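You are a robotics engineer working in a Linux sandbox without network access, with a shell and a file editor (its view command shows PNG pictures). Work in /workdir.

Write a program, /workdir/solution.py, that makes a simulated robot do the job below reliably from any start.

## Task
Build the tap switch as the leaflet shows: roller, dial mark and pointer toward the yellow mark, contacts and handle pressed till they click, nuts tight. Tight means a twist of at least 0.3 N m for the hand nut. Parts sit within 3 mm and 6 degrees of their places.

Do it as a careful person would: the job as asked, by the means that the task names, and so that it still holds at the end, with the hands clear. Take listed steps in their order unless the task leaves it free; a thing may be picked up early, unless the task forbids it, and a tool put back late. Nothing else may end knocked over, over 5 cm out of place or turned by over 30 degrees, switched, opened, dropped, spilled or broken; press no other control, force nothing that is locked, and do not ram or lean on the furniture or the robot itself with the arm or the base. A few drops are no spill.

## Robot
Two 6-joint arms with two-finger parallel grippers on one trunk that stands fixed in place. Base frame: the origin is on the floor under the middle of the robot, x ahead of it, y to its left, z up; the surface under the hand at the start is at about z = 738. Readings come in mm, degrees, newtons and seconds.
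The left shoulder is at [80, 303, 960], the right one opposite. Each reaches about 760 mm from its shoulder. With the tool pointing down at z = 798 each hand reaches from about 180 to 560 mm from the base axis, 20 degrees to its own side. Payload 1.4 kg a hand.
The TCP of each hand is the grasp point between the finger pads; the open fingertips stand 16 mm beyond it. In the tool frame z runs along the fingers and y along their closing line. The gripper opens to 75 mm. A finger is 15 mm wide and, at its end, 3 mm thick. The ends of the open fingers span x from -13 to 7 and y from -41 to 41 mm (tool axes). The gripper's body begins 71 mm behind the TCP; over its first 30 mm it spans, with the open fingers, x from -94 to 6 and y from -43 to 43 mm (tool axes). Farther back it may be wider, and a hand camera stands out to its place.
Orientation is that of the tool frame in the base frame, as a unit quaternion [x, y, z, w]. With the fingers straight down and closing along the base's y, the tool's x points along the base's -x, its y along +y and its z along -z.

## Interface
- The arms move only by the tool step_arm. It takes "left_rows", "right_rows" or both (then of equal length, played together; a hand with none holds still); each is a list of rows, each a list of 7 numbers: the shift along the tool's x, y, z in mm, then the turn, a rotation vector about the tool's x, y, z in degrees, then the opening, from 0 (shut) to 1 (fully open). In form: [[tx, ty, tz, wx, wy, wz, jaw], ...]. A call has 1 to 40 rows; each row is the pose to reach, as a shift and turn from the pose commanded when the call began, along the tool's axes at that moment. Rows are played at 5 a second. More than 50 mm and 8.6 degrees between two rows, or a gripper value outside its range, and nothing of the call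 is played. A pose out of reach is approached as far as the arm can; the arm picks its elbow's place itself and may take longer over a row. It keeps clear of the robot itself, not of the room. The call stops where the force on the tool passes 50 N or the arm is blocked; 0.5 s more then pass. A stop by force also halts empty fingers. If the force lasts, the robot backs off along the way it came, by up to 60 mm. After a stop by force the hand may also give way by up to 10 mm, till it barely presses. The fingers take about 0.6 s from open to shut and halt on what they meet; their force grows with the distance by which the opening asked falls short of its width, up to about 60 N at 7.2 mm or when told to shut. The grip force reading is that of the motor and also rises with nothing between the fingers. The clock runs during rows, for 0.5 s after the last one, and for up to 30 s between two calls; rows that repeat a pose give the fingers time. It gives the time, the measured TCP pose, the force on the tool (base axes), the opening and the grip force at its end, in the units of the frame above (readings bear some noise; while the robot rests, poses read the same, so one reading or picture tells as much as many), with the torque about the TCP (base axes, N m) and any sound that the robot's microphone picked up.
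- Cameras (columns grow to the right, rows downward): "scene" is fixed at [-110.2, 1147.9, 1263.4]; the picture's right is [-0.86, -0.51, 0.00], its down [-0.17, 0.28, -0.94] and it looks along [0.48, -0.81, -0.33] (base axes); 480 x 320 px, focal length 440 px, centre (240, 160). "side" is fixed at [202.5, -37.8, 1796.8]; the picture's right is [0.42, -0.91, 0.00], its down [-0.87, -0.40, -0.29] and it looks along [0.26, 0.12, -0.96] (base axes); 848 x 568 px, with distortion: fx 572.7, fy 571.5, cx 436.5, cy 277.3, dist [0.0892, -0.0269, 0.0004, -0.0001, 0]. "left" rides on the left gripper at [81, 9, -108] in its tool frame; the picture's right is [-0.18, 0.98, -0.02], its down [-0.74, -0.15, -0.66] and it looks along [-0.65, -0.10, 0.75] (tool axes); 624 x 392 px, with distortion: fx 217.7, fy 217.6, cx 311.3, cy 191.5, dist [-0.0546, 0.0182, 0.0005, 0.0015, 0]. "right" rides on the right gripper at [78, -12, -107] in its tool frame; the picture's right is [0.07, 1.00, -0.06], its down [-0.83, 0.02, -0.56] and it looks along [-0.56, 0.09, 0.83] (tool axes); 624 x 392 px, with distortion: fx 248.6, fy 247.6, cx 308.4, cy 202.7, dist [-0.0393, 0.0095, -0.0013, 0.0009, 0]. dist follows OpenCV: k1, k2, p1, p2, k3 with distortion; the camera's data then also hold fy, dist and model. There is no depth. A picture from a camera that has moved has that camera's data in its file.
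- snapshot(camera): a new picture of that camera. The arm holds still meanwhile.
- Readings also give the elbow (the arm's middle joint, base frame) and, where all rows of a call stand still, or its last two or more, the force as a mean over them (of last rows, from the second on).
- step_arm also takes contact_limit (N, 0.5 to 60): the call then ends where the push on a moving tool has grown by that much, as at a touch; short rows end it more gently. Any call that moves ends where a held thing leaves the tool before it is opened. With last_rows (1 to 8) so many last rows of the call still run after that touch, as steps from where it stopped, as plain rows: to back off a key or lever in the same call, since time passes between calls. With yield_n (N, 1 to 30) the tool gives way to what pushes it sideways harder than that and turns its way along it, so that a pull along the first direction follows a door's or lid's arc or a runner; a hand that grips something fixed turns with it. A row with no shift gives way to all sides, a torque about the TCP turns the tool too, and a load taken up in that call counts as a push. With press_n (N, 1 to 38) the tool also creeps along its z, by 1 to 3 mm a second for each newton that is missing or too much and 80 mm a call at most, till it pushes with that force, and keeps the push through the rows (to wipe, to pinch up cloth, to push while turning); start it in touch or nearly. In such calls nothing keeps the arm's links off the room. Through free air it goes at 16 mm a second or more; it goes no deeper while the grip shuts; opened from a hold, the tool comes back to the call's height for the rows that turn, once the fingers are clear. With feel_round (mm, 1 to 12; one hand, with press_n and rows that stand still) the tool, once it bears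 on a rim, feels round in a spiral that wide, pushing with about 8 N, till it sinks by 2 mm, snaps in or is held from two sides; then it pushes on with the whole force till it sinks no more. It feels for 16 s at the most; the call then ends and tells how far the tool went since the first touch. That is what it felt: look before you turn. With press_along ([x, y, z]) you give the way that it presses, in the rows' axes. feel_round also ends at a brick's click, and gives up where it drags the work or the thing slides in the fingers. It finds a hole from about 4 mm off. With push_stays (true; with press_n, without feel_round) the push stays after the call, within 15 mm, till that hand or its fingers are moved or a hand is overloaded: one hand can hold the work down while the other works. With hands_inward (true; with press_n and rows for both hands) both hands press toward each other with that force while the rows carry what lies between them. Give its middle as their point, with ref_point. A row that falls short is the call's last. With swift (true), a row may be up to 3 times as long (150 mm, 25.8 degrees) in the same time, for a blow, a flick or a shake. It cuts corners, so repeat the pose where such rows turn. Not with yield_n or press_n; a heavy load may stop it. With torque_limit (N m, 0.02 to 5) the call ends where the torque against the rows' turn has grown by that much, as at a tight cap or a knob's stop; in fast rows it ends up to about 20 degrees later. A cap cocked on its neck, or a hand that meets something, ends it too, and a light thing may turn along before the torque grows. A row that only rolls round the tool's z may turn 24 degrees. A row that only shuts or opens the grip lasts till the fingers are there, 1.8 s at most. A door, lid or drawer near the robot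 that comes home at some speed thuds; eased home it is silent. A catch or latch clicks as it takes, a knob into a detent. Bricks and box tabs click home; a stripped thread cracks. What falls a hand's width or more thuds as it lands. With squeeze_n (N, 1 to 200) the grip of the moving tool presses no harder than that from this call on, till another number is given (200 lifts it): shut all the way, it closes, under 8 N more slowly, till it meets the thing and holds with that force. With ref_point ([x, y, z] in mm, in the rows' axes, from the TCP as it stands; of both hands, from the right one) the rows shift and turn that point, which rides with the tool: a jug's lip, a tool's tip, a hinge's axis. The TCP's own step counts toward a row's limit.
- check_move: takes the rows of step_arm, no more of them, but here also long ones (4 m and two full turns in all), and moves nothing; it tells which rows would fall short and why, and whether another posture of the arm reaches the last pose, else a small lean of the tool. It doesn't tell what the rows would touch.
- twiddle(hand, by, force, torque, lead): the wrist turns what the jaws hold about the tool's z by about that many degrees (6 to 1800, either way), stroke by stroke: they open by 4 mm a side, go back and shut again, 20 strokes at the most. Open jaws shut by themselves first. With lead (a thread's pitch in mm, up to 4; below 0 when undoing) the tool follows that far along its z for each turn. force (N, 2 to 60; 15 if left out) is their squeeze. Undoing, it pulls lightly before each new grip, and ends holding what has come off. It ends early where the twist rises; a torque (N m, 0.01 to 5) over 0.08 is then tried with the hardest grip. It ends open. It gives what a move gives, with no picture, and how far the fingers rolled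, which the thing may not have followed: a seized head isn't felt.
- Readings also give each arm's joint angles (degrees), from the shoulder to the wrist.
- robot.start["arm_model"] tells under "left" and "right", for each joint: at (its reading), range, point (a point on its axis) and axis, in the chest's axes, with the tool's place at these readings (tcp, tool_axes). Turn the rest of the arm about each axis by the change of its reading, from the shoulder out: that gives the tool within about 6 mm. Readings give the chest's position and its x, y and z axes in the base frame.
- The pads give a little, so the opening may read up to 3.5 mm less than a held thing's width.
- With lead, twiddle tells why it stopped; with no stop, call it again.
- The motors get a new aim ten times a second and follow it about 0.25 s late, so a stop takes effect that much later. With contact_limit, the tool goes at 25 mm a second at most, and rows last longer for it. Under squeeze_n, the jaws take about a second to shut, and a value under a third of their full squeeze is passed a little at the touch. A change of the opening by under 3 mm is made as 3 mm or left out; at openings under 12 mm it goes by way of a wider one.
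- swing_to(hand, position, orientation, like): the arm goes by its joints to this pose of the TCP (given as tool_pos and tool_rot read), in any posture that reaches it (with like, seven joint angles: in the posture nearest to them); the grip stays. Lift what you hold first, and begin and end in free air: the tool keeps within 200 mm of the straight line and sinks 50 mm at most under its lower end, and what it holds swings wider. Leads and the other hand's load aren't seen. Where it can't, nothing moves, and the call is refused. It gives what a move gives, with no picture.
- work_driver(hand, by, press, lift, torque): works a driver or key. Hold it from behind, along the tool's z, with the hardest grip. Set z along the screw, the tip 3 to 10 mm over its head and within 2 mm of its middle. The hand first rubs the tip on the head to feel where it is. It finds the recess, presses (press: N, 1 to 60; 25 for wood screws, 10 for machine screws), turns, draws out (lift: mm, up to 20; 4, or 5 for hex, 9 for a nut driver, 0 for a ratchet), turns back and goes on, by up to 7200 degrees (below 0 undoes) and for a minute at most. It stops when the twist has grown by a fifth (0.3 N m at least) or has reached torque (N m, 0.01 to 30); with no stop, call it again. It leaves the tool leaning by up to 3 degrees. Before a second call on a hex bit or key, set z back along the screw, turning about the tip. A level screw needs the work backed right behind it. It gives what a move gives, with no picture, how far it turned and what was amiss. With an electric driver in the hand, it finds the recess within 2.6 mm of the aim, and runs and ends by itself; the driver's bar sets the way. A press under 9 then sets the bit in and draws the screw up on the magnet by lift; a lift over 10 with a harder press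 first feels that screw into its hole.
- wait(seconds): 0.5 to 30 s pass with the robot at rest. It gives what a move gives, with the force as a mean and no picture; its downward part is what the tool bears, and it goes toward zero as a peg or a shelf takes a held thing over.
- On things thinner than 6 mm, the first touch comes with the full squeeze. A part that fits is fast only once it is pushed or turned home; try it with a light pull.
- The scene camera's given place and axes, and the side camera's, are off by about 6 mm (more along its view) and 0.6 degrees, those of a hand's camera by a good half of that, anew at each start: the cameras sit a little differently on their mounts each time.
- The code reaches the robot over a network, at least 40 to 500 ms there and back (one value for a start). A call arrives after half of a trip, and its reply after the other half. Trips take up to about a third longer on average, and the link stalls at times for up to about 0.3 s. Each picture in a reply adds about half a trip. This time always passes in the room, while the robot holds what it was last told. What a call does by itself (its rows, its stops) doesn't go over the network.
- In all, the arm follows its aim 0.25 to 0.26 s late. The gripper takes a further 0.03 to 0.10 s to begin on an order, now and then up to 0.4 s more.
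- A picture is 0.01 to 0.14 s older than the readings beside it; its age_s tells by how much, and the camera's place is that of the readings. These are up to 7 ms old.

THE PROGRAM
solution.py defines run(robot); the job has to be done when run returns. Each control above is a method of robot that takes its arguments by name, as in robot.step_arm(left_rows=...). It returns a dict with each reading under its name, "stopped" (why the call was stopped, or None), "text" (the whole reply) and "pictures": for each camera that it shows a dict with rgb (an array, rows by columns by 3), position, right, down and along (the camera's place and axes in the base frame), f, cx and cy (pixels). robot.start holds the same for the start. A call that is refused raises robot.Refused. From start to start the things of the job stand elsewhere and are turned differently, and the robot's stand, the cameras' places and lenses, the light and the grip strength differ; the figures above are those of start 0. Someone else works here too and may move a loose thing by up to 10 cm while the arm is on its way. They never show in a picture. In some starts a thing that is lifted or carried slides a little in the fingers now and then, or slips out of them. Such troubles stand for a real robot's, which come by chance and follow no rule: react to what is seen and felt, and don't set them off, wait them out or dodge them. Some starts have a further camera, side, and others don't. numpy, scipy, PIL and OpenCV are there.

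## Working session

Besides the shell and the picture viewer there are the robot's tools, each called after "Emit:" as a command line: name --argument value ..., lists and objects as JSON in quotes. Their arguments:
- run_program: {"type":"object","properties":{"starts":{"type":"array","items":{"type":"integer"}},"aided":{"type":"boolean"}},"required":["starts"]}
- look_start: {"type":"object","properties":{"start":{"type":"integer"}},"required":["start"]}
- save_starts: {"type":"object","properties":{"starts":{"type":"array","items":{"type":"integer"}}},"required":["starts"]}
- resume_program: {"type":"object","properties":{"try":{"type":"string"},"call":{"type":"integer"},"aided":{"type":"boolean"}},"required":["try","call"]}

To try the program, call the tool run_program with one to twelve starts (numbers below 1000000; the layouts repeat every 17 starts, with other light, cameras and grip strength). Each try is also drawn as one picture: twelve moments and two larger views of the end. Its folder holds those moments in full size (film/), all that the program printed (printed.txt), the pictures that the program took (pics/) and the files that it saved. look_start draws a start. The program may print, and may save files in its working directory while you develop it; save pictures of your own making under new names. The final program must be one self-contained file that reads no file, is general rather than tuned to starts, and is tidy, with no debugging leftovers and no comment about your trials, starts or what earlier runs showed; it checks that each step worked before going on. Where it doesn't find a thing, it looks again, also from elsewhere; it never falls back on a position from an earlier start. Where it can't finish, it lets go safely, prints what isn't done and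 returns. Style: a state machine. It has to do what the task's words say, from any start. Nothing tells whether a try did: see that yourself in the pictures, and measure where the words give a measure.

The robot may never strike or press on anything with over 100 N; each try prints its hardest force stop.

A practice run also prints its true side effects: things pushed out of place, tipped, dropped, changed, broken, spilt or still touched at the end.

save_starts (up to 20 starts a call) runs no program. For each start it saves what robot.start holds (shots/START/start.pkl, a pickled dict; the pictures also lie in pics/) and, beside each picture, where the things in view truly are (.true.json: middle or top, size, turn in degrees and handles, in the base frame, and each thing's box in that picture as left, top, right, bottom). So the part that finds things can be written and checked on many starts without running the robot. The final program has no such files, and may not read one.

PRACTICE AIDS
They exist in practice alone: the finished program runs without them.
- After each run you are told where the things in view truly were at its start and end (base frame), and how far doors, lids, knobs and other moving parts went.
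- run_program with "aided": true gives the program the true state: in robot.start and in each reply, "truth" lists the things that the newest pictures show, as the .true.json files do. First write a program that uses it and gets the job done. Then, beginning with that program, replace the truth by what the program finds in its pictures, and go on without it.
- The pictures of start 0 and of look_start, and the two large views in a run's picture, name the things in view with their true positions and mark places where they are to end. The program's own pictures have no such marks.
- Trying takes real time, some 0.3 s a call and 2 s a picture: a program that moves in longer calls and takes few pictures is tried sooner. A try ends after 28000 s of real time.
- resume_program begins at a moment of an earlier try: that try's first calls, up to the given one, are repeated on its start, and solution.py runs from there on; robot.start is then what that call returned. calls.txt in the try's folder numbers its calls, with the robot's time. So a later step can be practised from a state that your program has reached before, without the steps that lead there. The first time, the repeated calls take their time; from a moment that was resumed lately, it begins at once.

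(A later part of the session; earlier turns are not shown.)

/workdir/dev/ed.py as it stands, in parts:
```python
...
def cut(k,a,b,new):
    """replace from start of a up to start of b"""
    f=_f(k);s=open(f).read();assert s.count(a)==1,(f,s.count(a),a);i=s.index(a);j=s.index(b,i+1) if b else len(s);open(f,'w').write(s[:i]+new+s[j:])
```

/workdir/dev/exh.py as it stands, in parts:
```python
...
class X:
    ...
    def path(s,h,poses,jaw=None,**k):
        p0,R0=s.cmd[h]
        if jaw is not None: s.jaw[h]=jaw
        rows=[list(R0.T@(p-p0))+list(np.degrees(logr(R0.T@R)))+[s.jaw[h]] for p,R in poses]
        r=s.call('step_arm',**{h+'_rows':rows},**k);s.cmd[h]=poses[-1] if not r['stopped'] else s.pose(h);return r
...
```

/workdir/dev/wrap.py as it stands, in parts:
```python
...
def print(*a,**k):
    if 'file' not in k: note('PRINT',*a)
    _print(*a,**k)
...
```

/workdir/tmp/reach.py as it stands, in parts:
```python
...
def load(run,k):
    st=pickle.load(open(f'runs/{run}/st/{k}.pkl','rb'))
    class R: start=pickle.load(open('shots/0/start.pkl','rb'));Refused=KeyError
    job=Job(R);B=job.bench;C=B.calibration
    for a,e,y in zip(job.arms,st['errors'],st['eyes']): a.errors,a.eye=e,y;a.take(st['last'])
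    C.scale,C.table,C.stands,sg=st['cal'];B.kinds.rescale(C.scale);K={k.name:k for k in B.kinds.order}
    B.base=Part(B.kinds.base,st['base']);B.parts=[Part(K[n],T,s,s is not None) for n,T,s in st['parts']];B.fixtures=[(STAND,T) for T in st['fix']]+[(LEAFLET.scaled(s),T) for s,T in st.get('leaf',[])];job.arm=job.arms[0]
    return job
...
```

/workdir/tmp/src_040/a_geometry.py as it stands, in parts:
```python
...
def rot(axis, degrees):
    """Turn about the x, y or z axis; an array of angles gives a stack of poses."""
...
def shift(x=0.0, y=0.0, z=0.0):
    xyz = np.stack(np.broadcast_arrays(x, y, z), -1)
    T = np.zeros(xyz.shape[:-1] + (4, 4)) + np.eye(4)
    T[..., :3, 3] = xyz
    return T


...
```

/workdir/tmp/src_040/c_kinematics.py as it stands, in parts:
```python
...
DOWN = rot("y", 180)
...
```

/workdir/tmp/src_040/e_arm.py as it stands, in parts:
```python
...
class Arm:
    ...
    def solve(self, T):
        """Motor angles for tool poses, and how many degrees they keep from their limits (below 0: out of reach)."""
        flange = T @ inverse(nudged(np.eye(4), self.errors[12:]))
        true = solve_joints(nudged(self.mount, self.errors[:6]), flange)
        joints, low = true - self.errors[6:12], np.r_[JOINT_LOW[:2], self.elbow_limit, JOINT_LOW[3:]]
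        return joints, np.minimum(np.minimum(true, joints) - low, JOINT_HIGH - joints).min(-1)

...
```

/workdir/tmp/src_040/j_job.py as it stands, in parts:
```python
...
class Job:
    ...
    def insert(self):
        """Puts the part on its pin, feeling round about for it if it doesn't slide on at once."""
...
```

```bash
cd /workdir && cat tmp/leaf.py | head -40; cat tmp/reach.py | head -40; ls runs/041_start207/lk | head -50 | tr '\n' ' '; echo; grep -h "towed\|calibrated" runs/03[4-9]*/notes.txt runs/02[89]*/notes.txt | sed -E 's/ +/ /g' | awk '{ if ($3=="towed") {print; t=1} else if (t) {print substr($0,1,70); t=0} }' | paste - - | cut -c1-190 | head -90
```

```text
import sys;sys.path.insert(0,'tmp')
from reach import *
def views_of(run,upto=None):
    k=min(int(f.split('/')[-1][:-4]) for f in glob.glob(f'runs/{run}/st/*.pkl'));job=load(run,k);out=[]
    A=dict(zip(HANDS,job.arms))
    for n in sorted(int(f.split('/')[-1][:-4]) for f in glob.glob(f'runs/{run}/lk/*.pkl')):
        if n>(upto or k): break
        d=pickle.load(open(f'runs/{run}/lk/{n}.pkl','rb'));v=View.__new__(View);v.__dict__.update(d)
        if d['width']<60: continue
        v.rgb=cv2.imread(f'runs/{run}/lk/{n}.png')[:,:,::-1].astype(np.float32)/np.float32(d['white']);v.arm=A[d['hand']]
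        v.free=np.ones(v.rgb.shape[:2],np.uint8)
        tool=v.arm.forward(v.joints,v.arm.errors)@v.rounding;v.pose=tool@v.arm.eye
        v.free=1-v.stencil(gripper(round(d['width'])),tool,2);out.append(v)
    return job,out
if __name__=='__main__':
    job,vs=views_of('036_start136')
    ims=[cv2.resize(np.clip(v.rgb*190,0,255).astype(np.uint8)[::-1,::-1,::-1],(312,196),interpolation=cv2.INTER_AREA) for v in vs]
    for i,im in enumerate(ims): cv2.putText(im,str(i),(5,20),0,.7,(0,0,255),2)
    ims+=[ims[0]*0]*(-len(ims)%5)
    cv2.imwrite('tmp/a.png',np.vstack([np.hstack(ims[i:i+5]) for i in range(0,len(ims),5)]))
import glob,pickle,sys
def note(*a,**k): pass
exec(''.join(open(f).read() for f in sorted(glob.glob('src/*.py'))))
np.set_printoptions(precision=1,suppress=True)
def load(run,k):
    st=pickle.load(open(f'runs/{run}/st/{k}.pkl','rb'))
    class R: start=pickle.load(open('shots/0/start.pkl','rb'));Refused=KeyError
    job=Job(R);B=job.bench;C=B.calibration
    for a,e,y in zip(job.arms,st['errors'],st['eyes']): a.errors,a.eye=e,y;a.take(st['last'])
    C.scale,C.table,C.stands,sg=st['cal'];B.kinds.rescale(C.scale);K={k.name:k for k in B.kinds.order}
    B.base=Part(B.kinds.base,st['base']);B.parts=[Part(K[n],T,s,s is not None) for n,T,s in st['parts']];B.fixtures=[(STAND,T) for T in st['fix']]+[(LEAFLET.scaled(s),T) for s,T in st.get('leaf',[])];job.arm=job.arms[0]
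    return job
if __name__=='__main__':
  job=load('034_start85',313);a=job.arms[1];B=job.bench;cl=a.cloud(0,8)
  for lim in (32,24,19):
    a.elbow_limit=lim;out=[]
    for tilt in (50,55,58,61,64,67,70,73):
        best=(0,)
        for roll in range(-110,111,10):
            r=np.arange(650,800,1.);T=a.mount@rot('z',10)@shift(r,0,B.table+9-a.mount[2,3])@rot('y',-tilt)@DOWN@rot('z',roll)@shift(*-PINCH)
            gap=apply(T[0],cl[cl[:,2]<-5])[:,2].min()-B.table;ok=a.solve(T)[1]>0
            if ok.any() and gap>3 and r[ok].max()>best[0]: best=(int(r[ok].max()),roll,round(gap))
        out.append((tilt,*best))
    print(lim,out)
10.pkl 10.png 100.pkl 100.png 102.pkl 102.png 104.pkl 104.png 106.pkl 106.png 108.pkl 108.png 110.pkl 110.png 112.pkl 112.png 115.pkl 115.png 117.pkl 117.png 119.pkl 119.png 12.pkl 12.png 121.pkl 121.png 123.pkl 123.png 125.pkl 125.png 127.pkl 127.png 129.pkl 129.png 132.pkl 132.png 134.pkl 134.png 136.pkl 136.png 138.pkl 138.png 14.pkl 14.png 140.pkl 140.png 142.pkl 142.png 144.pkl 144.png 
139 254s towed 20.0 [ 3.9 4.1 -3.6 1.7 -1.1 0.4] 7.4 [433.8 -59.4] -163.4	159 303s calibrated 8 8 101.9 734.2 [ 440.1 -61.9 -163.3] [-1.4 2.2 1.
171 330s towed 20.0 [ 0.3 -9.9 -3.8 -1.6 0.9 1.4] 7.1 [325. -0.] 157.8	193 376s calibrated 8 8 101.7 735.8 [311.2 -45.3 137.4] [-1.5 1.3 1.4 
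219 426s towed 10.3 [-32. -12.4 -0.5 -4.4 5.7 1.2] 7.6 [325. -0.] 160.0	240 479s calibrated 8 8 101.5 736.3 [291.4 -7.3 159.8] [-1.7 0.8 1.9 0
252 507s towed 14.6 [13.9 23. 16.1 2.4 -4.3 1.6] 7.6 [324.9 -0.1] 140.6	273 559s calibrated 8 8 101.4 736.4 [308.2 18.7 138.7] [-1.9 0.5 1. 0.
89 178s towed 12.2 [-8.6 4.1 -1.8 1.3 1.9 0.4] 7.8 [325. 0.] -119.6	109 224s calibrated 8 8 99.8 743.2 [272.3 13.5 -80.8] [-11.1 0.7 0.8 -
122 254s towed 4.2 [ 7.2 21.2 -0.7 4.1 -1.3 1.3] 7.0 [324.9 0.1] -124.1	142 303s calibrated 8 8 99.8 743.6 [ 334.9 24.1 -122.1] [-11.3 0.5 0.7
95 227s towed 6.2 [-0.1 0.9 -1. 0.2 0.4 0.3] 7.8 [325. 0.] 29.7	115 276s calibrated 8 8 107.1 738.8 [329.3 0.7 28.6] [-1.4 1.7 1.1 -0.
80 151s towed 7.0 [ -4.2 1.5 -11.8 0.8 0.7 0.6] 7.0 [465.8 123.6] -127.9	100 201s calibrated 8 8 96.9 729.6 [ 475.1 121.4 -137.7] [13. 2.4 -1.4
112 229s towed 7.3 [ 0.4 -0.9 -7.4 -0.3 0.3 0.1] 7.3 [325. -0.] -141.1	132 276s calibrated 8 8 96.9 731.0 [ 328.7 -4.7 -143.9] [13.1 1.8 -0.6
62 144s towed 10.9 [ 25.4 4.1 -15.5 1.4 -6.6 -0.5] 7.7 [325. -0.] -56.3	82 194s calibrated 8 8 106.5 732.8 [332.3 -7.4 -70.6] [-6.3 4.3 1.2 0.
64 137s towed 5.3 [ 4.4 8.9 -1.3 1.8 -1.1 0.2] 7.2 [325. -0.] 166.7	84 179s calibrated 8 8 97.1 737.5 [333.7 12.1 168.4] [ 2.2 -1.2 -2.3 -
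91 173s towed 18.0 [22.6 24.9 6.1 6.5 -5.4 -0.2] 7.0 [456.1 -7.4] -35.3	112 233s calibrated 8 8 96.8 746.7 [480.8 10.5 -45.5] [-4.8 2.6 -0.8 -
124 258s towed 14.9 [-1.7 -2.9 -0.5 -0.4 1. -1. ] 7.0 [325. 0.] 9.9	144 309s calibrated 8 8 96.6 747.6 [304.8 41. 45.8] [-5. 1.8 -1.1 -0.1
156 337s towed 6.7 [ 7.7 1.4 2.5 -0.1 -1.1 2.2] 7.0 [325. 0.1] 7.5	176 391s calibrated 8 8 96.6 748.1 [334.8 -3. 6.5] [-4.9 1.6 -1.1 -0.1
109 219s towed 5.8 [ 4. 9.9 -9.7 2. -0.9 0.2] 7.2 [434.3 -59.2] -163.3	130 270s calibrated 8 8 101.8 736.5 [ 439.2 -49.6 -161.3] [-2.4 1.6 3.
143 303s towed 5.8 [ 4.4 -4.7 -5.9 -0.3 0.1 -0.2] 7.6 [325. -0.] 154.4	163 355s calibrated 8 8 101.7 737.1 [333.6 -5.1 153.7] [-1.6 1.5 2.1 0
65 161s towed 9.3 [ 2.7 -7.4 -6. -2.1 -0.7 0.4] 7.1 [467.6 123.9] -128.3	85 213s calibrated 8 8 96.6 731.0 [ 480.8 107.1 -143.3] [13.4 3.2 -2.6
97 244s towed 10.4 [ 5.3 -5.9 -2.4 -1.7 -0.8 -0. ] 7.1 [325. -0.] -145.6	117 293s calibrated 8 8 96.6 732.1 [ 326.9 -7.5 -145.9] [13.2 3.6 -1.5
76 165s towed 7.6 [-2. 5.4 -3.7 1.3 0.7 0.8] 7.5 [325. 0.] -119.8	96 217s calibrated 8 8 100.0 743.0 [ 316.6 9. -110. ] [-10.6 0.9 1.8 -
121 233s towed 4.3 [ -1. 6. -14.7 1.4 0. 0.5] 7.2 [480.9 39.6] -133.6	141 279s calibrated 8 8 98.0 740.4 [ 474.1 53.4 -126.1] [-2.9 2.7 -0.8
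153 308s towed 4.3 [ -1.9 3.1 -11.2 0.8 0.4 0.4] 7.2 [325. -0.] -158.8	174 355s calibrated 8 8 97.9 741.6 [ 326.8 -0.5 -163.3] [-2.7 1.6 -1.4
92 196s towed 6.1 [-13.5 29.1 -15.2 5.8 2.6 2.3] 0.0 [449.5 -62.6] -21.0	114 244s calibrated 8 8 102.0 741.3 [442.7 -62.4 -17.9] [ 6.2 1.4 -0.1
127 273s towed 8.4 [-0.8 0. -3.5 0.3 0.3 -0.2] 7.6 [325. -0.] -26.9	147 317s calibrated 8 8 102.0 741.9 [325.8 2.9 -23. ] [ 6.3 1.3 -1. -0
95 212s towed 4.9 [ -1.4 -0.1 -10.4 0.1 0.7 0.7] 6.7 [459.8 90.1] -136.6	115 267s calibrated 8 8 93.2 739.3 [ 457.2 93.5 -132.1] [ 0.9 0.7 -1.7
127 296s towed 5.8 [ 0.8 -2.7 -7.1 -0.6 -0.1 -0.1] 6.9 [325. -0.] -144.7	147 343s calibrated 8 8 93.2 739.3 [ 326.7 1.4 -140. ] [ 1. 0.4 -1.5 -
63 143s towed 9.2 [ 4.1 10. -5.7 2.1 -1.1 0.4] 7.0 [325. -0.] 166.7	83 194s calibrated 8 8 97.1 738.4 [332.5 4.8 160.4] [ 2.5 -2.2 -1.5 -0
105 227s towed 20.0 [15.9 26. 4.7 7. -3.6 -0.6] 7.8 [443.3 4.8] -42.1	126 275s calibrated 8 8 105.8 738.0 [478.9 58.1 -24.2] [-7.5 1.3 0.2 -
172 392s towed 8.3 [ 3.2 3.2 -1.2 0.2 0.1 2.2] 7.4 [325. 0.1] 12.1	194 450s calibrated 8 8 105.8 738.1 [329.6 -0.3 14.4] [-7.7 1. 0.9 -0.
63 144s towed 4.5 [ 2.1 0.4 -0.8 -0.1 -0.6 0.2] 7.7 [325. 0.] 29.6	83 197s calibrated 8 8 107.1 739.1 [330.6 -0.4 28.2] [-1.1 1.3 0.8 -0.
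71 146s towed 3.4 [ 1.7 -8.2 -4.7 -1.3 -0.4 -0.3] 7.2 [431.4 70.9] -26.7	93 200s calibrated 8 8 98.8 735.1 [433.4 58.4 -31.3] [-8.3 -0.6 0.5 -0
105 229s towed 2.8 [ 3. -1.3 -3.5 0.1 -0.7 0.4] 7.2 [325. 0.] 27.7	126 279s calibrated 8 8 98.9 735.3 [334.7 -7.3 21.7] [-8.6 -0.5 1.7 -0
94 196s towed 6.5 [-2.3 -0.8 -7.9 0.2 0.3 -0.2] 7.0 [422.5 -37.3] -50.5	114 248s calibrated 8 8 97.0 733.3 [425. -37.1 -45.1] [-2.8 1.6 2. 0.1
125 269s towed 9.8 [ -0.2 -18.8 -6. -4.8 0.2 -0.2] 6.8 [325. 0.] -24.6	145 311s calibrated 8 8 96.9 734.6 [331.8 -6.9 -13.4] [-2.6 1.4 1.7 0.
170 358s towed 20.0 [19.6 4. -9.3 3. -3. -1.1] 8.1 [436.2 -34.7] 176.5	190 406s calibrated 8 8 107.4 739.7 [452.4 -53.9 159.5] [-2. 2.7 0.7 0
104 270s towed 14.4 [-9.3 -2.8 -3.2 -1.1 2.2 -0.6] 8.2 [325. -0.] -75.0	124 321s calibrated 8 8 106.3 733.1 [308.2 -6.2 -85.4] [-6.5 3.8 1.2 0
155 410s towed 20.0 [ 14.9 -22.9 -7.1 -6.2 -4.9 -1.6] 8.1 [325. -0.] 153.7	175 469s calibrated 8 8 105.3 745.1 [321.3 -43.2 128.3] [-0.3 -0.7 -0.
187 501s towed 2.0 [ 0.4 3.3 -1. 0.3 0. -0.8] 7.5 [324.9 -0.1] 149.2	207 559s calibrated 8 8 105.3 745.0 [322.8 -1.1 150.9] [-0.3 -0.6 -1. 
80 155s towed 2.3 [-2.5 -4.4 -8.3 -0.6 0.4 -0.5] 6.7 [438.7 30.7] -33.5	101 200s calibrated 8 8 92.6 741.2 [431.8 16.8 -41.5] [-3.4 1.9 -0.1 0
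113 227s towed 3.3 [ 1. -2.5 -5.8 -0.5 -0.5 -0. ] 6.6 [325. 0.] -0.1	134 279s calibrated 8 8 92.6 741.6 [330.4 4.1 6.4] [-3. 1.2 0.1 -0. -1
79 186s towed 6.9 [-3.9 -2. -6.9 -0.7 1.1 0.6] 7.0 [453.1 -23. ] 10.5	99 242s calibrated 8 8 97.0 743.9 [452.9 -31.6 5.6] [ 1.4 3.1 -0.7 0.2
110 270s towed 5.4 [ 0.8 9.9 -1.1 1.9 -1. 0.3] 7.0 [325. -0.] -12.1	130 321s calibrated 8 8 96.8 744.4 [331.1 9.3 -14.8] [ 1.5 2.1 -0.9 0.
112 259s towed 12.1 [10.6 3.6 -1.8 1.8 -1.7 0.1] 7.3 [410.5 -61.4] -171.3	132 315s calibrated 8 8 102.3 732.3 [ 426.5 -62. -174.5] [-0.4 2.9 1.3
144 347s towed 12.0 [-2.4 0.7 -2.6 0.4 0.6 0.1] 7.3 [325. -0.] 154.6	164 398s calibrated 8 8 102.0 734.9 [322.7 -13.6 143.2] [-0.9 1.7 1.8 
69 132s towed 4.6 [-2.3 -4.2 -5.2 -1. 0.7 0.3] 6.8 [460.2 90.2] -136.7	89 177s calibrated 8 8 93.3 740.4 [ 456.3 92.9 -132.1] [ 1. 0.6 -0.8 -
101 205s towed 4.0 [-0.8 -0.7 -2.9 -0.2 0.3 -0.2] 6.8 [325. -0.] -144.6	121 252s calibrated 8 8 93.1 741.3 [ 321. 7.6 -137. ] [ 1.1 0.1 -0.8 -
63 131s towed 10.6 [-8.4 1.6 -0.3 0.3 2.3 -0.3] 7.7 [325. 0.] 29.8	83 178s calibrated 8 8 107.1 739.8 [319.8 6.9 31.2] [-0.8 1.1 -0.1 -0.
70 153s towed 4.7 [ -7. 1.8 -13.2 1.2 1. 0. ] 7.2 [464.9 123.5] -127.7	90 201s calibrated 8 8 96.9 730.4 [ 466.2 129.2 -131.2] [13.4 2.5 -2.4
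102 230s towed 4.9 [-0.6 1.2 -7.8 0.2 0.5 0. ] 7.2 [325. -0.] -137.7	122 276s calibrated 8 8 96.8 732.1 [ 323.1 -0.8 -136.2] [13.1 2.1 -1.8
62 127s towed 2.3 [ 10.4 0.8 -12.7 0.6 -2.2 0.9] 7.5 [325. -0.] -56.1	83 183s calibrated 8 8 106.6 732.5 [329.5 -7.8 -65.5] [-6.3 4.4 2.5 0.
63 124s towed 7.7 [ 5.8 10.1 -2.4 2.4 -1.2 0. ] 7.0 [325. -0.] 166.7	83 171s calibrated 8 8 97.5 739.2 [331.2 9.6 162.8] [ 2.6 -1.7 -1.1 -0
78 172s towed 9.0 [-2.8 -6.5 -8.3 -1.5 1.1 0.6] 6.8 [453.3 -23.3] 10.4	100 236s calibrated 8 8 97.0 744.8 [457.3 -41.7 -2.5] [ 1.3 3.5 0.4 0.
111 259s towed 7.5 [ 0.2 9.6 -5. 1.8 -1. 0.7] 7.2 [325. -0.] -16.5	131 306s calibrated 8 8 96.9 746.2 [326. 6.1 -23. ] [ 1.2 2.7 -0.7 -0.
94 176s towed 4.4 [-3. 1.8 -9.6 0.5 0.5 0.3] 6.7 [459.6 90.4] -136.5	114 227s calibrated 8 8 93.3 739.1 [ 456.6 97.2 -133.2] [ 0.8 1. -1.6 
126 252s towed 4.2 [ 1.1 -1.1 -5.3 -0.4 -0. 0.1] 6.7 [325. -0.] -143.5	146 300s calibrated 8 8 93.3 739.4 [ 324.1 0.6 -139.7] [ 1. 0.5 -1.6 -
63 120s towed 10.9 [-6.9 4.8 -0.3 1.2 2.1 -0.4] 7.5 [325. 0.] 29.6	84 175s calibrated 8 8 107.1 738.5 [318.7 11.5 32.2] [-1. 1. 1.6 -0.1 
87 164s towed 6.0 [ 0.4 -2. -13.9 -0.7 -0. -0.8] 6.9 [456.3 -7.1] -35.1	107 208s calibrated 8 8 96.6 747.7 [456.7 -17.7 -40.7] [-4.7 1.9 0.3 0
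119 227s towed 8.5 [ 2.9 -15.7 -9.6 -3.9 -0.8 -0.5] 6.9 [325. 0.] -10.8	139 271s calibrated 8 8 96.6 748.1 [328.6 -6.6 -0.5] [-4.9 2. -0. -0. 
113 253s towed 11.4 [ 3.2 2.3 -16.7 0.5 0.6 2.2] 7.6 [463.1 -44.2] -176.8	133 304s calibrated 8 8 107.2 740.6 [471.4 -53.8 176.3] [-2.3 3.9 0.6 
144 328s towed 9.5 [ 1.1 8.1 -8.2 1.4 -0.8 0.4] 8.0 [325. -0.] 160.9	164 385s calibrated 8 8 107.1 742.4 [328.6 6.4 156.7] [-2.4 2.9 0.1 0.
107 200s towed 19.8 [ 2.9 5.3 -3.3 2.2 -0.4 0.8] 7.3 [433.5 -59.2] -163.3	128 250s calibrated 8 8 101.6 736.3 [ 439.9 -63.5 -162.2] [-2.6 1.2 2.
140 280s towed 20.0 [ -1.2 -31.9 0.1 -7.4 1.5 0.3] 7.3 [325. -0.] 148.8	160 325s calibrated 8 8 101.5 736.3 [289.3 -72.2 114.9] [-2.2 0.3 1.4 
172 353s towed 6.6 [-19.5 9.8 -0.6 3.2 2.8 -2.9] 7.3 [325. -0.1] 150.6	193 403s calibrated 8 8 101.6 736.2 [298.6 -0.6 156.2] [-2.2 0.3 1.5 0
73 153s towed 12.1 [-8.6 3.6 -2. 1.1 2.1 0.8] 7.8 [325. 0.] -119.8	93 201s calibrated 8 8 99.9 742.5 [280.5 13.7 -87.3] [-10.6 0.9 0.7 -0
79 159s towed 6.4 [ 3.5 -11.5 -2.1 -2.3 0.2 0.4] 7.2 [481.9 39.4] -133.8	100 204s calibrated 8 8 97.9 740.4 [ 484.6 29.7 -132.2] [-2.9 2.7 -0.7
113 232s towed 12.9 [ 3.4 -1.6 -2.7 -0.5 -0.3 1.2] 7.0 [325. -0.] -160.0	133 287s calibrated 8 8 97.8 741.5 [ 331.4 -5.2 -171. ] [-3.3 1.9 0.1 
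89 194s towed 20.0 [14.5 6.8 -5.7 3.2 -2.6 -1.1] 8.0 [449.8 -62.8] -21.0	110 248s calibrated 8 8 102.1 740.9 [456.6 -70.5 -32.7] [ 6.1 2.2 0.8 
70 148s towed 6.4 [ 5.8 -20. -17.4 -3.9 -1.8 -0.9] 7.4 [431.7 71. ] -26.8	90 188s calibrated 8 8 98.9 733.4 [436.6 47. -30.1] [-8.3 0.2 0.6 -0.2
101 210s towed 12.6 [ 1.2 1.8 -7.5 0.9 -1.2 2. ] 7.4 [325. 0.] 14.1	121 258s calibrated 8 8 98.8 734.5 [331.7 14.3 23.9] [-8.5 -0.6 1.1 -0
92 196s towed 20.0 [15.6 14.4 -3. 4.7 -2.2 0.3] 7.0 [422.7 -37.4] -50.4	113 246s calibrated 8 8 96.9 734.3 [456.5 -14. -31.9] [-2.9 1.9 0.5 0.
124 265s towed 20.0 [ 10.9 -12.6 -8. -4.4 -1. 1.1] 7.1 [325. 0.] -8.5	145 317s calibrated 8 8 96.7 734.3 [338.8 17. 11.6] [-2.9 1.5 0.2 0. -
89 188s towed 11.8 [ 3.1 1.6 -13.6 0.1 0.6 2.5] 7.6 [455.8 -8. ] -158.7	111 257s calibrated 8 8 105.3 744.6 [ 462.4 -9.1 -158.8] [-0.6 -0.3 -1
122 278s towed 12.4 [ 5.6 16.4 -8.2 3.6 -1.3 0.2] 7.9 [325. -0.] 178.9	143 334s calibrated 8 8 105.2 745.9 [332.4 13.6 172.1] [-0.3 -1.1 -2.6
80 172s towed 5.2 [-1.7 1.1 -6.8 0.3 0.2 0.1] 6.8 [439.2 30.7] -33.4	102 232s calibrated 8 8 92.5 743.7 [432.3 22.9 -41.8] [-2.8 1.7 -1.1 -
113 254s towed 6.0 [ 7.5 -8.5 -5.2 -1.8 -2.3 -0.2] 6.8 [325. 0.] 2.4	133 308s calibrated 8 8 92.5 743.6 [334.2 -12.3 1.3] [-3. 1. 0.2 0.1 -
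100 215s towed 16.2 [ 5.5 17. -6.4 4.5 -0.1 -2.3] 8.2 [442.6 4.6] -42.2	122 275s calibrated 8 8 105.6 739.1 [453. 27.3 -35.2] [-7.7 1.9 1.4 -0
167 383s towed 10.0 [ 2.4 2.9 -2.1 0.3 -1.7 0.2] 7.7 [325. 0.] 51.3	187 439s calibrated 8 8 105.7 738.5 [329.2 7.1 49.6] [-7.5 1.6 0.6 -0.
```

```bash
cd /workdir && sed -n 60,175p src/f_parts.py; sed -n '/^129 /,/^138 /p' runs/041_start209/texts.txt | cut -c1-200; awk '$1>=128 && $1<=138' runs/041_start209/texts.txt | cut -c1-200
```

```text
def nut_shape():
    marks = [(circle(r, z), tone, side) for r, tone in ((6, LIGHT), (4, DARK)) for z, side in ((17.7, 1), (-0.1, -1))]
    return Shape([turned([(13, 0), (14.3, 1), (14.3, 16.3), (13, 17.6)], DARK)], marks)


def handle_shape():
    pointer = [(-11, -11), (11, -11), (1.9, -28.4), (-1.9, -28.4)]
    outlines = rectangle(-7.4, 7.4, 11, 31.9), rectangle(-11, 11, -11, 11), pointer
    return Shape([prism(outline, 0, 24.2, DARK) for outline in outlines],
                 [(flat([(0, -27.2), (6.8, -3.9), (-6.8, -3.9)], 24.4), LIGHT, 1)])


@dataclass(eq=False)
class Kind:
    name: str
    model: Shape
    spot: tuple  # colour, place and radius of the patch that it is noticed by
    postures: list  # how it can rest, the usual way first
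    pinches: list  # place, closing line, width and drawback of each way to hold it
    places: list = ()  # where it belongs on the base
    lead_in: float = 0.0  # how far above its place it meets its pin
    stand_off: float = 0.0  # how far above its place it stays till it is pressed or screwed down
    is_round: bool = False
    clicks: bool = False

    def rescale(self, scale):
        self.shape, self.entry, self.short = self.model.scaled(scale), scale * self.lead_in, scale * self.stand_off
        self.colour, self.patch, self.patch_radius = self.spot[0], scale * np.array(self.spot[1]), scale * self.spot[2]
        self.rests = [shift(z=R[2, 3] - apply(R, self.shape.corners)[:, 2].min()) @ R for R in self.postures]
        self.seats = [shift(*scale * np.array(place)) for place in self.places]
        self.skin = self.shape.skin(3 + self.shape.radius / 12)
        grasps = [(shift(*scale * np.array(place)) @ line @ rot("z", flip) @ rot("y", pitch) @ shift(*-PINCH),
                   scale * width, drawback)
                  for place, line, width, drawback in self.pinches for flip in (0, 180) for pitch in TURNS]
        self.grasps, self.widths, self.drawbacks = (np.array(column) for column in zip(*grasps))

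    def twins(self, T):
        """The poses that can't be told from T."""
        return T @ rot("z", TURNS if self.is_round and abs(T[2, 2]) > 0.9 else [0])


class Catalogue:
    def __init__(self):
        lines = rot("z", range(0, 180, 30))
        self.base = Kind("base", base_shape(), (warm_or_dark, (0, 0, 0), 78), [UPRIGHT],
                         [(stud + z * Z, line, 8, z / 30) for stud in STUDS for z in (24, 48) for line in lines])
        self.contact = Kind("contact", contact_shape(), (warm, (0, 0, 12), 7), [LYING, UPRIGHT, UPSIDE_DOWN],
                            [((0, 0, 16), ALONG_X, 14, 0), ((0, 0, 8), ALONG_X, 14, 1.2),
                             ((0, 0, 12), ALONG_Z, 24, 0.6)],
                            PINS, 13.1, 1.2, is_round=True, clicks=True)
        # The pads had best lie along the flats of the rotor's square, whose corners can catch on them.
        self.rotor = Kind("rotor", rotor_shape(), (warm, (0, -16, 14), 14),
                          [UPRIGHT, rot("y", 90) @ rot("z", -10), rot("y", -90) @ rot("z", 10)],
                          [((0, 0, 44), line, 12, abs(line[0, 0] * line[0, 1])) for line in lines], [(0, 0, 0)], 24)
        self.spacer = Kind("spacer", spacer_shape(), (dim, (0, 0, 43), 4.5), [UPRIGHT, LYING],
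                           [((0, 0, 30), ALONG_X, 22, 0)], STUDS, 64.5, is_round=True)
        self.plate = Kind("dial plate", plate_shape(), (warm, (0, -33, 8), 8), [shift(z=STAND_HEIGHT), UPRIGHT],
                          [((x, 0, 4), ALONG_Y, 36, abs(x) / 50 - 1) for x in (-72, -52, 52, 72)], [(0, 0, 44)], 23)
        self.nut = Kind("hand nut", nut_shape(), (dark, (0, 0, 10), 14), [UPRIGHT, LYING],
                        [((0, 0, 10), ALONG_X, 28, 0)], STUDS + 52 * Z, 12.5, 6.7, is_round=True)
        self.handle = Kind("handle", handle_shape(), (dark, (0, 6, 12), 18), [UPRIGHT, *rot("y", [90, -90])],
                           [((0, 0, 12), ALONG_X, 22, 0), ((0, 1.7, 12), ALONG_Y, 60, 1.2)],
                           [(0, 0, 56)], 11, 1.2, clicks=True)
        self.order = [self.contact, self.rotor, self.spacer, self.plate, self.nut, self.handle]
        self.rescale(1.0)

    def rescale(self, scale):
        for kind in [self.base, *self.order]:
            kind.rescale(scale)
129 306.3 step_arm {'left_rows': 21} [457.7, -32.6, 873.7] 32.5 [-1.3, 0.3, 0.4]   {}
131 308.9 step_arm {'left_rows': 6} [457.2, -33.2, 803.7] 32.5 [-0.4, -0.2, 0.2]   {}
132 310.4 step_arm {'left_rows': 2, 'squeeze_n': 200} [457.7, -32.6, 803.3] 7.0 [1.5, -0.2, 1.0]   {}
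133 311.9 step_arm {'left_rows': 3} [447.6, -30.4, 803.4] 7.3 [9.2, -7.2, -0.8]   {}
134 313.3 step_arm {'left_rows': 3} [423.9, -21.9, 803.3] 7.3 [11.3, -6.9, -0.2]   {}
135 314.7 step_arm {'left_rows': 3} [404.8, -17.5, 807.5] 7.3 [14.6, -5.7, -1.6]   {}
136 316.1 step_arm {'left_rows': 3} [337.1, -18.6, 805.0] 7.0 [2.0, -0.8, 1.3]   {}
137 317.3 step_arm {'left_rows': 2} [340.9, -19.5, 805.8] 7.0 [2.9, -1.3, 0.1]   {}
138 318.7 step_arm {'left_rows': 2} [340.7, -19.0, 805.6] 22.1 [-0.7, -0.6, 0.0]   {}
128 301.3 step_arm {'right_rows': 35} [251.8, -482.9, 962.9] 74.9 [0.5, 0.5, 0.6]   {}
129 306.3 step_arm {'left_rows': 21} [457.7, -32.6, 873.7] 32.5 [-1.3, 0.3, 0.4]   {}
131 308.9 step_arm {'left_rows': 6} [457.2, -33.2, 803.7] 32.5 [-0.4, -0.2, 0.2]   {}
132 310.4 step_arm {'left_rows': 2, 'squeeze_n': 200} [457.7, -32.6, 803.3] 7.0 [1.5, -0.2, 1.0]   {}
133 311.9 step_arm {'left_rows': 3} [447.6, -30.4, 803.4] 7.3 [9.2, -7.2, -0.8]   {}
134 313.3 step_arm {'left_rows': 3} [423.9, -21.9, 803.3] 7.3 [11.3, -6.9, -0.2]   {}
135 314.7 step_arm {'left_rows': 3} [404.8, -17.5, 807.5] 7.3 [14.6, -5.7, -1.6]   {}
136 316.1 step_arm {'left_rows': 3} [337.1, -18.6, 805.0] 7.0 [2.0, -0.8, 1.3]   {}
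137 317.3 step_arm {'left_rows': 2} [340.9, -19.5, 805.8] 7.0 [2.9, -1.3, 0.1]   {}
138 318.7 step_arm {'left_rows': 2} [340.7, -19.0, 805.6] 22.1 [-0.7, -0.6, 0.0]   {}
```

```bash
cd /workdir && grep "towed" runs/03[4-9]*/notes.txt runs/02[6-9]*/notes.txt | sed -E 's/ +/ /g; s/runs.//; s/.notes.txt//' | awk '$4>11.9' | cut -c1-100
cat > tmp/la.py <<'E'
import sys;sys.path.insert(0,'tmp')
from reach import *
import json
job=load('041_start207',43);B=job.bench
for s in range(17):
    t=json.load(open(glob.glob(f'shots/{1003+s if s<14 else 986+s}/pics/*scene.true.json')[0]))
    t=t if isinstance(t,list) else t.get('things',t)
    b=[x for x in t if 'base' in x['name']][0]
    place=np.r_[b['middle'][:2],B.table+27];out=[]
    for arm in job.arms:
      for ds,tl in (((260,320),30),((400,),30),((480,),30)):
        stand_off = [shift(*-arm.eye[:3, 3] - d * np.array([-0.27, 0, 0.96])) for d in ds]
        tools = np.array([shift(*place) @ rot("z", turn) @ rot("y", tilt) @ rot("x", lean) @ DOWN @ back
                          for turn in TURNS for tilt in range(-tl,tl+1,15) for lean in (-20, 0, 20) for back in stand_off])
        (joints, leeway), (x, y, z) = arm.solve(tools), tools[:, :3, 3].T
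        fine = (leeway > 8) & (z > B.table + 145) & (y * arm.side > -200) & (x > 280) & (x < 560)
        out.append(fine.sum())
      for ds,tl in (((260,320),60),((400,),60)):
        stand_off = [shift(*-arm.eye[:3, 3] - d * np.array([-0.27, 0, 0.96])) for d in ds]
        tools = np.array([shift(*place) @ rot("z", turn) @ rot("y", tilt) @ rot("x", lean) @ DOWN @ back
                          for turn in TURNS for tilt in (-60,-45) for lean in (-20, 0, 20) for back in stand_off])
        (joints, leeway), (x, y, z) = arm.solve(tools), tools[:, :3, 3].T
        fine = (leeway > 8) & (z > B.table + 145) & (y * arm.side > -200) & (x > 280) & (x < 560)
        out.append(fine.sum())
    print(s,place[:2],np.array(out).reshape(2,-1).tolist())
E
python3 tmp/la.py
```

```text
034_start70:139 254s towed 20.0 [ 3.9 4.1 -3.6 1.7 -1.1 0.4] 7.4 [433.8 -59.4] -163.4
034_start70:171 330s towed 20.0 [ 0.3 -9.9 -3.8 -1.6 0.9 1.4] 7.1 [325. -0.] 157.8
034_start70:252 507s towed 14.6 [13.9 23. 16.1 2.4 -4.3 1.6] 7.6 [324.9 -0.1] 140.6
034_start72:89 178s towed 12.2 [-8.6 4.1 -1.8 1.3 1.9 0.4] 7.8 [325. 0.] -119.6
036_start103:91 173s towed 18.0 [22.6 24.9 6.1 6.5 -5.4 -0.2] 7.0 [456.1 -7.4] -35.3
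036_start103:124 258s towed 14.9 [-1.7 -2.9 -0.5 -0.4 1. -1. ] 7.0 [325. 0.] 9.9
036_start135:105 227s towed 20.0 [15.9 26. 4.7 7. -3.6 -0.6] 7.8 [443.3 4.8] -42.1
039_start112:170 358s towed 20.0 [19.6 4. -9.3 3. -3. -1.1] 8.1 [436.2 -34.7] 176.5
039_start113:104 270s towed 14.4 [-9.3 -2.8 -3.2 -1.1 2.2 -0.6] 8.2 [325. -0.] -75.0
039_start114:155 410s towed 20.0 [ 14.9 -22.9 -7.1 -6.2 -4.9 -1.6] 8.1 [325. -0.] 153.7
039_start121:112 259s towed 12.1 [10.6 3.6 -1.8 1.8 -1.7 0.1] 7.3 [410.5 -61.4] -171.3
039_start121:144 347s towed 12.0 [-2.4 0.7 -2.6 0.4 0.6 0.1] 7.3 [325. -0.] 154.6
026_start20:94 216s towed [ -5.4 7.3 -13.6 1.8 0.8 -0.2] 6.8
026_start20:95 218s towed [ -8.2 8.9 -11.1 2.4 1.7 0.7] 6.8 [465. 123.5] -127.8
026_start20:122 293s towed [ -2.8 5. -10.4 0.9 0.6 -0. ] 7.2
026_start20:123 294s towed [-2.6 3.9 -9.5 1.1 0.8 0.1] 7.2 [325. -0.] -136.0
026_start26:97 214s towed [13.4 7.2 -1.8 2.9 -1.7 -0.7] 7.0
026_start26:98 216s towed [ 4.1 4.5 -1.2 0.9 -1.4 0.5] 7.2 [418.9 -57.1] -46.1
026_start26:124 291s towed [11.9 7.9 -1. 2.5 -1.6 -1. ] 7.2
026_start26:125 292s towed [ 5.7 5.3 -1.2 1.3 -0.9 -0.2] 7.2 [325. 0.] -15.7
026_start27:143 312s towed [ 14.9 7.9 -12.5 3. -2. 0.5] 7.6
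026_start27:144 313s towed [ -1.9 2.1 -10.4 -0.2 -0.1 0.4] 7.6 [410.1 -53.2] -178.3
026_start27:170 390s towed [ 7.8 -4.7 -7. -0.3 -0.6 -0. ] 7.8
026_start27:171 392s towed [ 5.4 -2.6 -6.2 -0.5 -0.9 -0.3] 8.0 [325. -0.] 151.2
026_start28:57 124s towed [ 14.6 -1.6 -14. 0.4 -3.5 1.2] 7.5
026_start28:58 126s towed [-3.5 5.9 -8.5 1.3 0.9 0.4] 7.8 [325. -0.] -55.9
026_start34:82 163s towed [ 2.8 0.7 -3.9 0.1 -0.2 -0. ] 7.8
026_start34:83 164s towed [ 1.5 0.1 -3.5 -0.1 -0.2 -0.1] 7.8 [325. 0.] 30.0
026_start35:85 174s towed [35.3 18.1 14.5 4.5 -8.3 -0.1] 7.0
026_start35:86 177s towed [32.3 18. 15. 4.8 -8.7 0.5] 7.0 [456.4 -7.5] -35.3
026_start35:112 248s towed [35.2 23.3 -1.1 3.8 -6.2 0.8] 7.2
026_start35:113 250s towed [17.3 11.4 -1. 2.3 -3.6 -0.8] 7.0 [404.1 27.9] -22.2
026_start35:149 341s towed [ 36.4 -19.1 1.7 -5.9 -7. 1.2] 6.9
026_start35:150 344s towed [ 31.1 -19. 10.1 -4.3 -7.4 0.4] 6.9 [392. 32.3] -44.1
026_start35:175 412s towed [43.1 20.1 14.2 4.8 -8.7 -2.5] 7.2
026_start35:176 415s towed [18.1 16.7 13.5 4. -5.3 1.3] 7.3 [325. 0.] -4.3
026_start35:210 497s towed [21.3 -5.7 -1.5 -2.4 -3.5 2.1] 6.9
026_start35:211 499s towed [20. -5.9 -1.2 -2.3 -3.6 1.1] 6.9 [325.1 0.1] -37.7
026_start38:92 196s towed [ 0.5 3.5 -4.9 0.6 -0.2 -0.4] 7.0
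026_start38:93 197s towed [ 0.6 2.7 -4.2 0.6 0. -0.3] 7.0 [325. 0.] -119.8
026_start42:91 176s towed [ 1.5 2.8 -9.9 0.5 -0.4 0.3] 6.7
026_start42:92 178s towed [-1.2 4.3 -9.2 1.7 -0.4 0. ] 6.7 [459.9 90.1] -136.6
026_start42:117 243s towed [ -2.9 -4.9 -11.9 -1.6 -0.2 0.7] 6.7
026_start42:118 244s towed [ -4.3 -11.4 -6.6 -2.6 1.2 -1.1] 6.7 [325. -0.] -151.6
029_start70:107 200s towed 19.8 [ 2.9 5.3 -3.3 2.2 -0.4 0.8] 7.3 [433.5 -59.2] -163.3
029_start70:140 280s towed 20.0 [ -1.2 -31.9 0.1 -7.4 1.5 0.3] 7.3 [325. -0.] 148.8
029_start72:73 153s towed 12.1 [-8.6 3.6 -2. 1.1 2.1 0.8] 7.8 [325. 0.] -119.8
029_start73:113 232s towed 12.9 [ 3.4 -1.6 -2.7 -0.5 -0.3 1.2] 7.0 [325. -0.] -160.0
029_start74:89 194s towed 20.0 [14.5 6.8 -5.7 3.2 -2.6 -1.1] 8.0 [449.8 -62.8] -21.0
029_start75:101 210s towed 12.6 [ 1.2 1.8 -7.5 0.9 -1.2 2. ] 7.4 [325. 0.] 14.1
029_start77:92 196s towed 20.0 [15.6 14.4 -3. 4.7 -2.2 0.3] 7.0 [422.7 -37.4] -50.4
029_start77:124 265s towed 20.0 [ 10.9 -12.6 -8. -4.4 -1. 1.1] 7.1 [325. 0.] -8.5
029_start80:122 278s towed 12.4 [ 5.6 16.4 -8.2 3.6 -1.3 0.2] 7.9 [325. -0.] 178.9
029_start84:100 215s towed 16.2 [ 5.5 17. -6.4 4.5 -0.1 -2.3] 8.2 [442.6 4.6] -42.2Traceback (most recent call last):
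  File "/workdir/tmp/la.py", line 9, in <module>
    place=np.r_[b['middle'][:2],B.table+27];out=[]
                ~^^^^^^^^^^
KeyError: 'middle'
```

```bash
cd /workdir && head -c 500 shots/1003/pics/*scene.true.json; echo; sed -i "s/b\['middle'\]/[v for k,v in b.items() if 'middle' in k][0]/" tmp/la.py; python3 tmp/la.py
```

```text
{"time_s": 0.0, "things": [{"name": "tap switch base", "centre": [348.0, 56.0, 788.0], "size": [204.0, 145.0, 99.0], "yaw": -5.0, "tilt": 0, "foot_top_z": [738.0, 837.0], "box": [244, 166, 329, 215]}, {"name": "rotor", "centre": [444.0, 317.0, 774.0], "size": [28.0, 46.0, 72.0], "yaw": 35.0, "tilt": 0, "foot_top_z": [738.0, 810.0], "box": [208, 201, 219, 232]}, {"name": "spacer", "centre": [474.0, 206.0, 762.0], "size": [24.0, 24.0, 47.0], "yaw": 33.0, "tilt": 0, "foot_top_z": [738.0, 785.0], "bTraceback (most recent call last):
  File "/workdir/tmp/la.py", line 9, in <module>
    place=np.r_[[v for k,v in b.items() if 'middle' in k][0][:2],B.table+27];out=[]
                ~~~~~~~~~~~~~~~~~~~~~~~~~~~~~~~~~~~~~~~~~^^^
IndexError: list index out of range
```

```bash
cd /workdir && sed -i "s/'middle' in k/'centre' in k/" tmp/la.py; python3 tmp/la.py
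```

```text
0 [348.  56.] [[192, 26, 2, 7, 3], [126, 24, 4, 10, 6]]
1 [540. -12.] [[86, 40, 29, 24, 23], [96, 42, 29, 24, 22]]
2 [539. -63.] [[64, 31, 20, 23, 22], [114, 49, 27, 26, 22]]
3 [576. 246.] [[122, 52, 38, 26, 22], [0, 1, 4, 11, 13]]
4 [394. 123.] [[244, 45, 6, 11, 2], [101, 30, 11, 12, 9]]
5 [582.  60.] [[84, 40, 27, 24, 22], [32, 19, 16, 19, 19]]
6 [ 572. -121.] [[14, 12, 14, 18, 18], [108, 47, 27, 24, 23]]
7 [523.  70.] [[123, 53, 34, 26, 22], [76, 34, 20, 23, 22]]
8 [551.  75.] [[102, 51, 34, 26, 22], [49, 25, 19, 21, 19]]
9 [ 506. -113.] [[53, 29, 20, 21, 20], [161, 57, 21, 27, 17]]
10 [652. -41.] [[4, 8, 9, 13, 15], [11, 16, 16, 16, 18]]
11 [ 404. -116.] [[106, 33, 16, 15, 10], [221, 37, 2, 9, 3]]
12 [547.  -1.] [[85, 40, 29, 24, 22], [91, 40, 25, 24, 22]]
13 [522.  26.] [[108, 49, 33, 26, 23], [91, 44, 20, 24, 23]]
14 [447. -28.] [[137, 51, 23, 26, 10], [168, 49, 13, 26, 9]]
15 [567. -27.] [[58, 29, 22, 21, 21], [86, 37, 26, 21, 21]]
16 [521. -30.] [[89, 42, 29, 24, 23], [112, 50, 27, 25, 22]]
```

```bash
cd /workdir && for r in $(grep -l -E "^(80 151s|121 233s|62 127s|87 164s) towed" runs/0*/notes.txt); do d=$(dirname $r); n=$(grep -E "^(80 151s|121 233s|62 127s|87 164s) towed" $r | cut -d' ' -f1); echo $d; grep -B1 -E "^$n .* towed" $r | cut -c1-120; awk -v n=$n '$1>=n-9 && $1<=n+1' $d/texts.txt | cut -c1-120 | tail -n 9; done
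```

```text
runs/028_start28
53 114s base 88.4 86.2 [-2.8  1.1 -0.6 -0.1  0.3  0.1] [ov1]
62 127s towed 2.3 [ 10.4   0.8 -12.7   0.6  -2.2   0.9] 7.5 [325.  -0.] -56.1
55 117.2 step_arm {'left_rows': 2, 'squeeze_n': 200} [331.1, -99.9, 798.4] 7.8 [0.5, 0.3, -0.2]   {}
56 118.8 step_arm {'left_rows': 4} [313.7, -80.9, 796.6] 7.8 [4.8, -4.5, 2.0]   {}
57 120.5 step_arm {'left_rows': 4} [292.9, -45.6, 793.0] 7.8 [1.6, -1.0, 2.0]   {}
58 121.8 step_arm {'left_rows': 3} [285.0, -22.5, 792.2] 7.8 [3.4, -5.2, 0.5]   {}
59 123.1 step_arm {'left_rows': 3} [279.2, 3.8, 790.3] 7.8 [2.5, -6.5, 0.5]   {}
60 124.4 step_arm {'left_rows': 3} [277.5, 29.7, 788.2] 7.5 [1.4, -4.1, 0.8]   {}
61 125.7 step_arm {'left_rows': 3} [279.9, 53.8, 787.7] 7.5 [0.4, -3.3, 0.2]   {}
62 127.0 step_arm {'left_rows': 3} [285.5, 79.5, 787.6] 7.5 [2.0, -4.3, -7.5]   {}
63 128.0 step_arm {'left_rows': 1} [285.9, 78.1, 787.2] 7.5 [-4.6, 4.0, 1.9]   {}
runs/028_start52
81 156s base 69.1 31.6 [ 0.6 -0.2 -1.6 -0.4  0.   0. ] [ov7]
87 164s towed 6.0 [  0.4  -2.  -13.9  -0.7  -0.   -0.8] 6.9 [456.3  -7.1] -35.1
79 151.7 step_arm {'right_rows': 3} [268.0, -140.6, 805.0] 34.8 [0.2, -0.9, -0.6]   {}
80 156.0 step_arm {'right_rows': 17} [536.5, 58.8, 884.9] 31.8 [0.2, -0.1, 0.8]   {}
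82 158.0 step_arm {'right_rows': 6} [538.2, 62.0, 812.4] 31.8 [2.3, 1.5, 1.0]   {}
83 159.2 step_arm {'right_rows': 2, 'squeeze_n': 200} [537.9, 61.5, 810.8] 6.9 [1.0, -0.6, 1.0]   {}
84 160.4 step_arm {'right_rows': 3} [512.3, 62.6, 808.9] 6.9 [7.9, 3.7, -0.4]   {}
85 161.6 step_arm {'right_rows': 3} [472.8, 55.8, 804.2] 6.9 [5.0, 0.7, 0.2]   {}
86 162.8 step_arm {'right_rows': 3} [432.2, 43.6, 799.8] 6.9 [-0.3, -2.9, -0.2]   {}
87 163.9 step_arm {'right_rows': 3} [400.3, 33.5, 798.0] 6.9 [8.0, 2.2, 0.3]   {}
88 164.7 step_arm {'right_rows': 1} [402.7, 32.4, 796.8] 6.9 [-5.4, -2.1, 0.4]   {}
runs/034_start88
74 143s base 89.0 35.2 [-0.2  0.7 -1.4  0.2 -0.3  0.1] [ov6]
80 151s towed 7.0 [ -4.2   1.5 -11.8   0.8   0.7   0.6] 7.0 [465.8 123.6] -127.9
72 138.8 step_arm {'right_rows': 17} [246.8, -470.9, 955.7] 35.8 [-0.1, 0.0, -0.5]   {}
73 143.0 step_arm {'left_rows': 18} [571.9, 174.5, 866.9] 32.5 [-2.2, -0.4, -0.7]   {}
75 145.0 step_arm {'left_rows': 6} [573.4, 176.9, 798.7] 32.5 [0.5, 0.0, 1.0]   {}
76 146.2 step_arm {'left_rows': 2, 'squeeze_n': 200} [572.5, 175.9, 798.3] 7.0 [-0.4, -0.3, -0.2]   {}
77 147.3 step_arm {'left_rows': 3} [553.6, 153.8, 797.7] 7.0 [9.2, 5.1, -0.1]   {}
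78 148.5 step_arm {'left_rows': 3} [506.3, 118.2, 791.8] 7.0 [8.2, 4.3, -0.3]   {}
79 149.7 step_arm {'left_rows': 3} [462.3, 88.3, 789.1] 7.0 [4.3, 4.1, -1.4]   {}
80 150.9 step_arm {'left_rows': 3} [417.5, 59.4, 787.3] 7.0 [6.7, 3.3, -0.1]   {}
81 151.9 step_arm {'left_rows': 2} [418.6, 62.9, 785.9] 7.0 [-0.9, 0.2, 1.1]   {}
runs/036_start107
115 225s base 82.2 21.5 [-0.   0.4 -1.7  0.1 -0.1 -0. ] [ov8]
121 233s towed 4.3 [ -1.    6.  -14.7   1.4   0.    0.5] 7.2 [480.9  39.6] -133.6
113 219.7 swing_to {'hand': 'left', 'position': array([250.5, 480.4, 961.5]), 'orientation': array([-0.4,  0.9,  0. ,  0
114 224.9 step_arm {'left_rows': 23} [605.1, -6.1, 875.8] 32.5 [-2.2, -0.5, 1.3]   {}
116 227.0 step_arm {'left_rows': 6} [607.2, -4.8, 803.5] 32.5 [1.0, -0.9, 0.3]   {}
117 228.2 step_arm {'left_rows': 2, 'squeeze_n': 200} [605.9, -5.5, 800.6] 6.9 [0.8, 0.0, -0.2]   {}
118 229.4 step_arm {'left_rows': 3} [572.0, -13.9, 798.7] 7.2 [8.0, -1.0, 0.2]   {}
119 230.6 step_arm {'left_rows': 3} [524.8, -13.6, 796.0] 7.2 [7.5, -1.8, 0.1]   {}
120 231.8 step_arm {'left_rows': 3} [482.9, -9.5, 792.3] 7.0 [2.9, 1.9, -0.4]   {}
121 233.0 step_arm {'left_rows': 3} [436.5, -5.9, 789.5] 7.2 [5.8, -0.2, -1.2]   {}
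122 233.8 step_arm {'left_rows': 1} [437.0, -4.3, 788.1] 7.0 [-5.8, 2.1, 1.5]   {}
```

```bash
cd /workdir && cat dev/ed.py && python3 - <<'E'
import sys;sys.path.insert(0,'dev')
from ed import *
cut('j','''        stand_off = [shift(*-arm.eye''','''        (joints, leeway), (x, y, z) = arm.solve(tools)''','''        turn, tilt, lean, far = np.reshape(np.meshgrid(TURNS, range(-45, 31, 15), (-20, 0, 20), (260, 320, 400)), (4, -1))
        stand_off = shift(*(-arm.eye[:3, 3] - np.outer(far, (-0.27, 0, 0.96))).T)
        tools = shift(*place) @ rot("z", turn) @ rot("y", tilt) @ rot("x", lean) @ DOWN @ stand_off
''')
E
grep -n "def look_at" -A20 src/j_job.py
```

```text
import glob
def _f(k): return [f for f in sorted(glob.glob('/workdir/src/*.py')) if f.split('/')[-1].startswith(k)][0] if len(k)==1 else '/workdir/'+k
def sub(k,a,b):
    f=_f(k);s=open(f).read();assert s.count(a)==1,(f,s.count(a),a);open(f,'w').write(s.replace(a,b))
def cut(k,a,b,new):
    """replace from start of a up to start of b"""
    f=_f(k);s=open(f).read();assert s.count(a)==1,(f,s.count(a),a);i=s.index(a);j=s.index(b,i+1) if b else len(s);open(f,'w').write(s[:i]+new+s[j:])
76:    def look_at(self, arm, place, count, nearest=False):
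77-        """Views of a place from postures that differ as much as they can, or else just enough."""
78-        turn, tilt, lean, far = np.reshape(np.meshgrid(TURNS, range(-45, 31, 15), (-20, 0, 20), (260, 320, 400)), (4, -1))
79-        stand_off = shift(*(-arm.eye[:3, 3] - np.outer(far, (-0.27, 0, 0.96))).T)
80-        tools = shift(*place) @ rot("z", turn) @ rot("y", tilt) @ rot("x", lean) @ DOWN @ stand_off
81-        (joints, leeway), (x, y, z) = arm.solve(tools), tools[:, :3, 3].T
82-        fine = (leeway > 8) & (z > self.bench.table + 145) & (y * arm.side > -200) & (x > 280) & (x < 560)
83-        fine[fine] = self.bench.relief().gap(apply(tools[fine], arm.cloud(FULL_OPENING, 30)), 20) > 20
84-        tools, joints = tools[fine], joints[fine]
85-        novelty = self.random.uniform(0.8, 1, len(tools)) * (70 if nearest else 200)
86-        for _ in range(min(count, len(tools))):
87-            best = np.argmax(novelty - 0.2 * abs(joints - arm.joints).max(1))
88-            yield self.look_from(arm, tools[best])
89-            novelty = np.minimum(novelty, length((joints - joints[best]) * (1, 1, 1, 2, 2, 0.7)))
90-
91-    def both_arms(self):
92-        return self.arm, self.arm.partner
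93-
94-    def forget(self, part):
95-        if part in self.bench.parts:
96-            self.leads = [point(part.pose, part.kind.shape.middle)]
```

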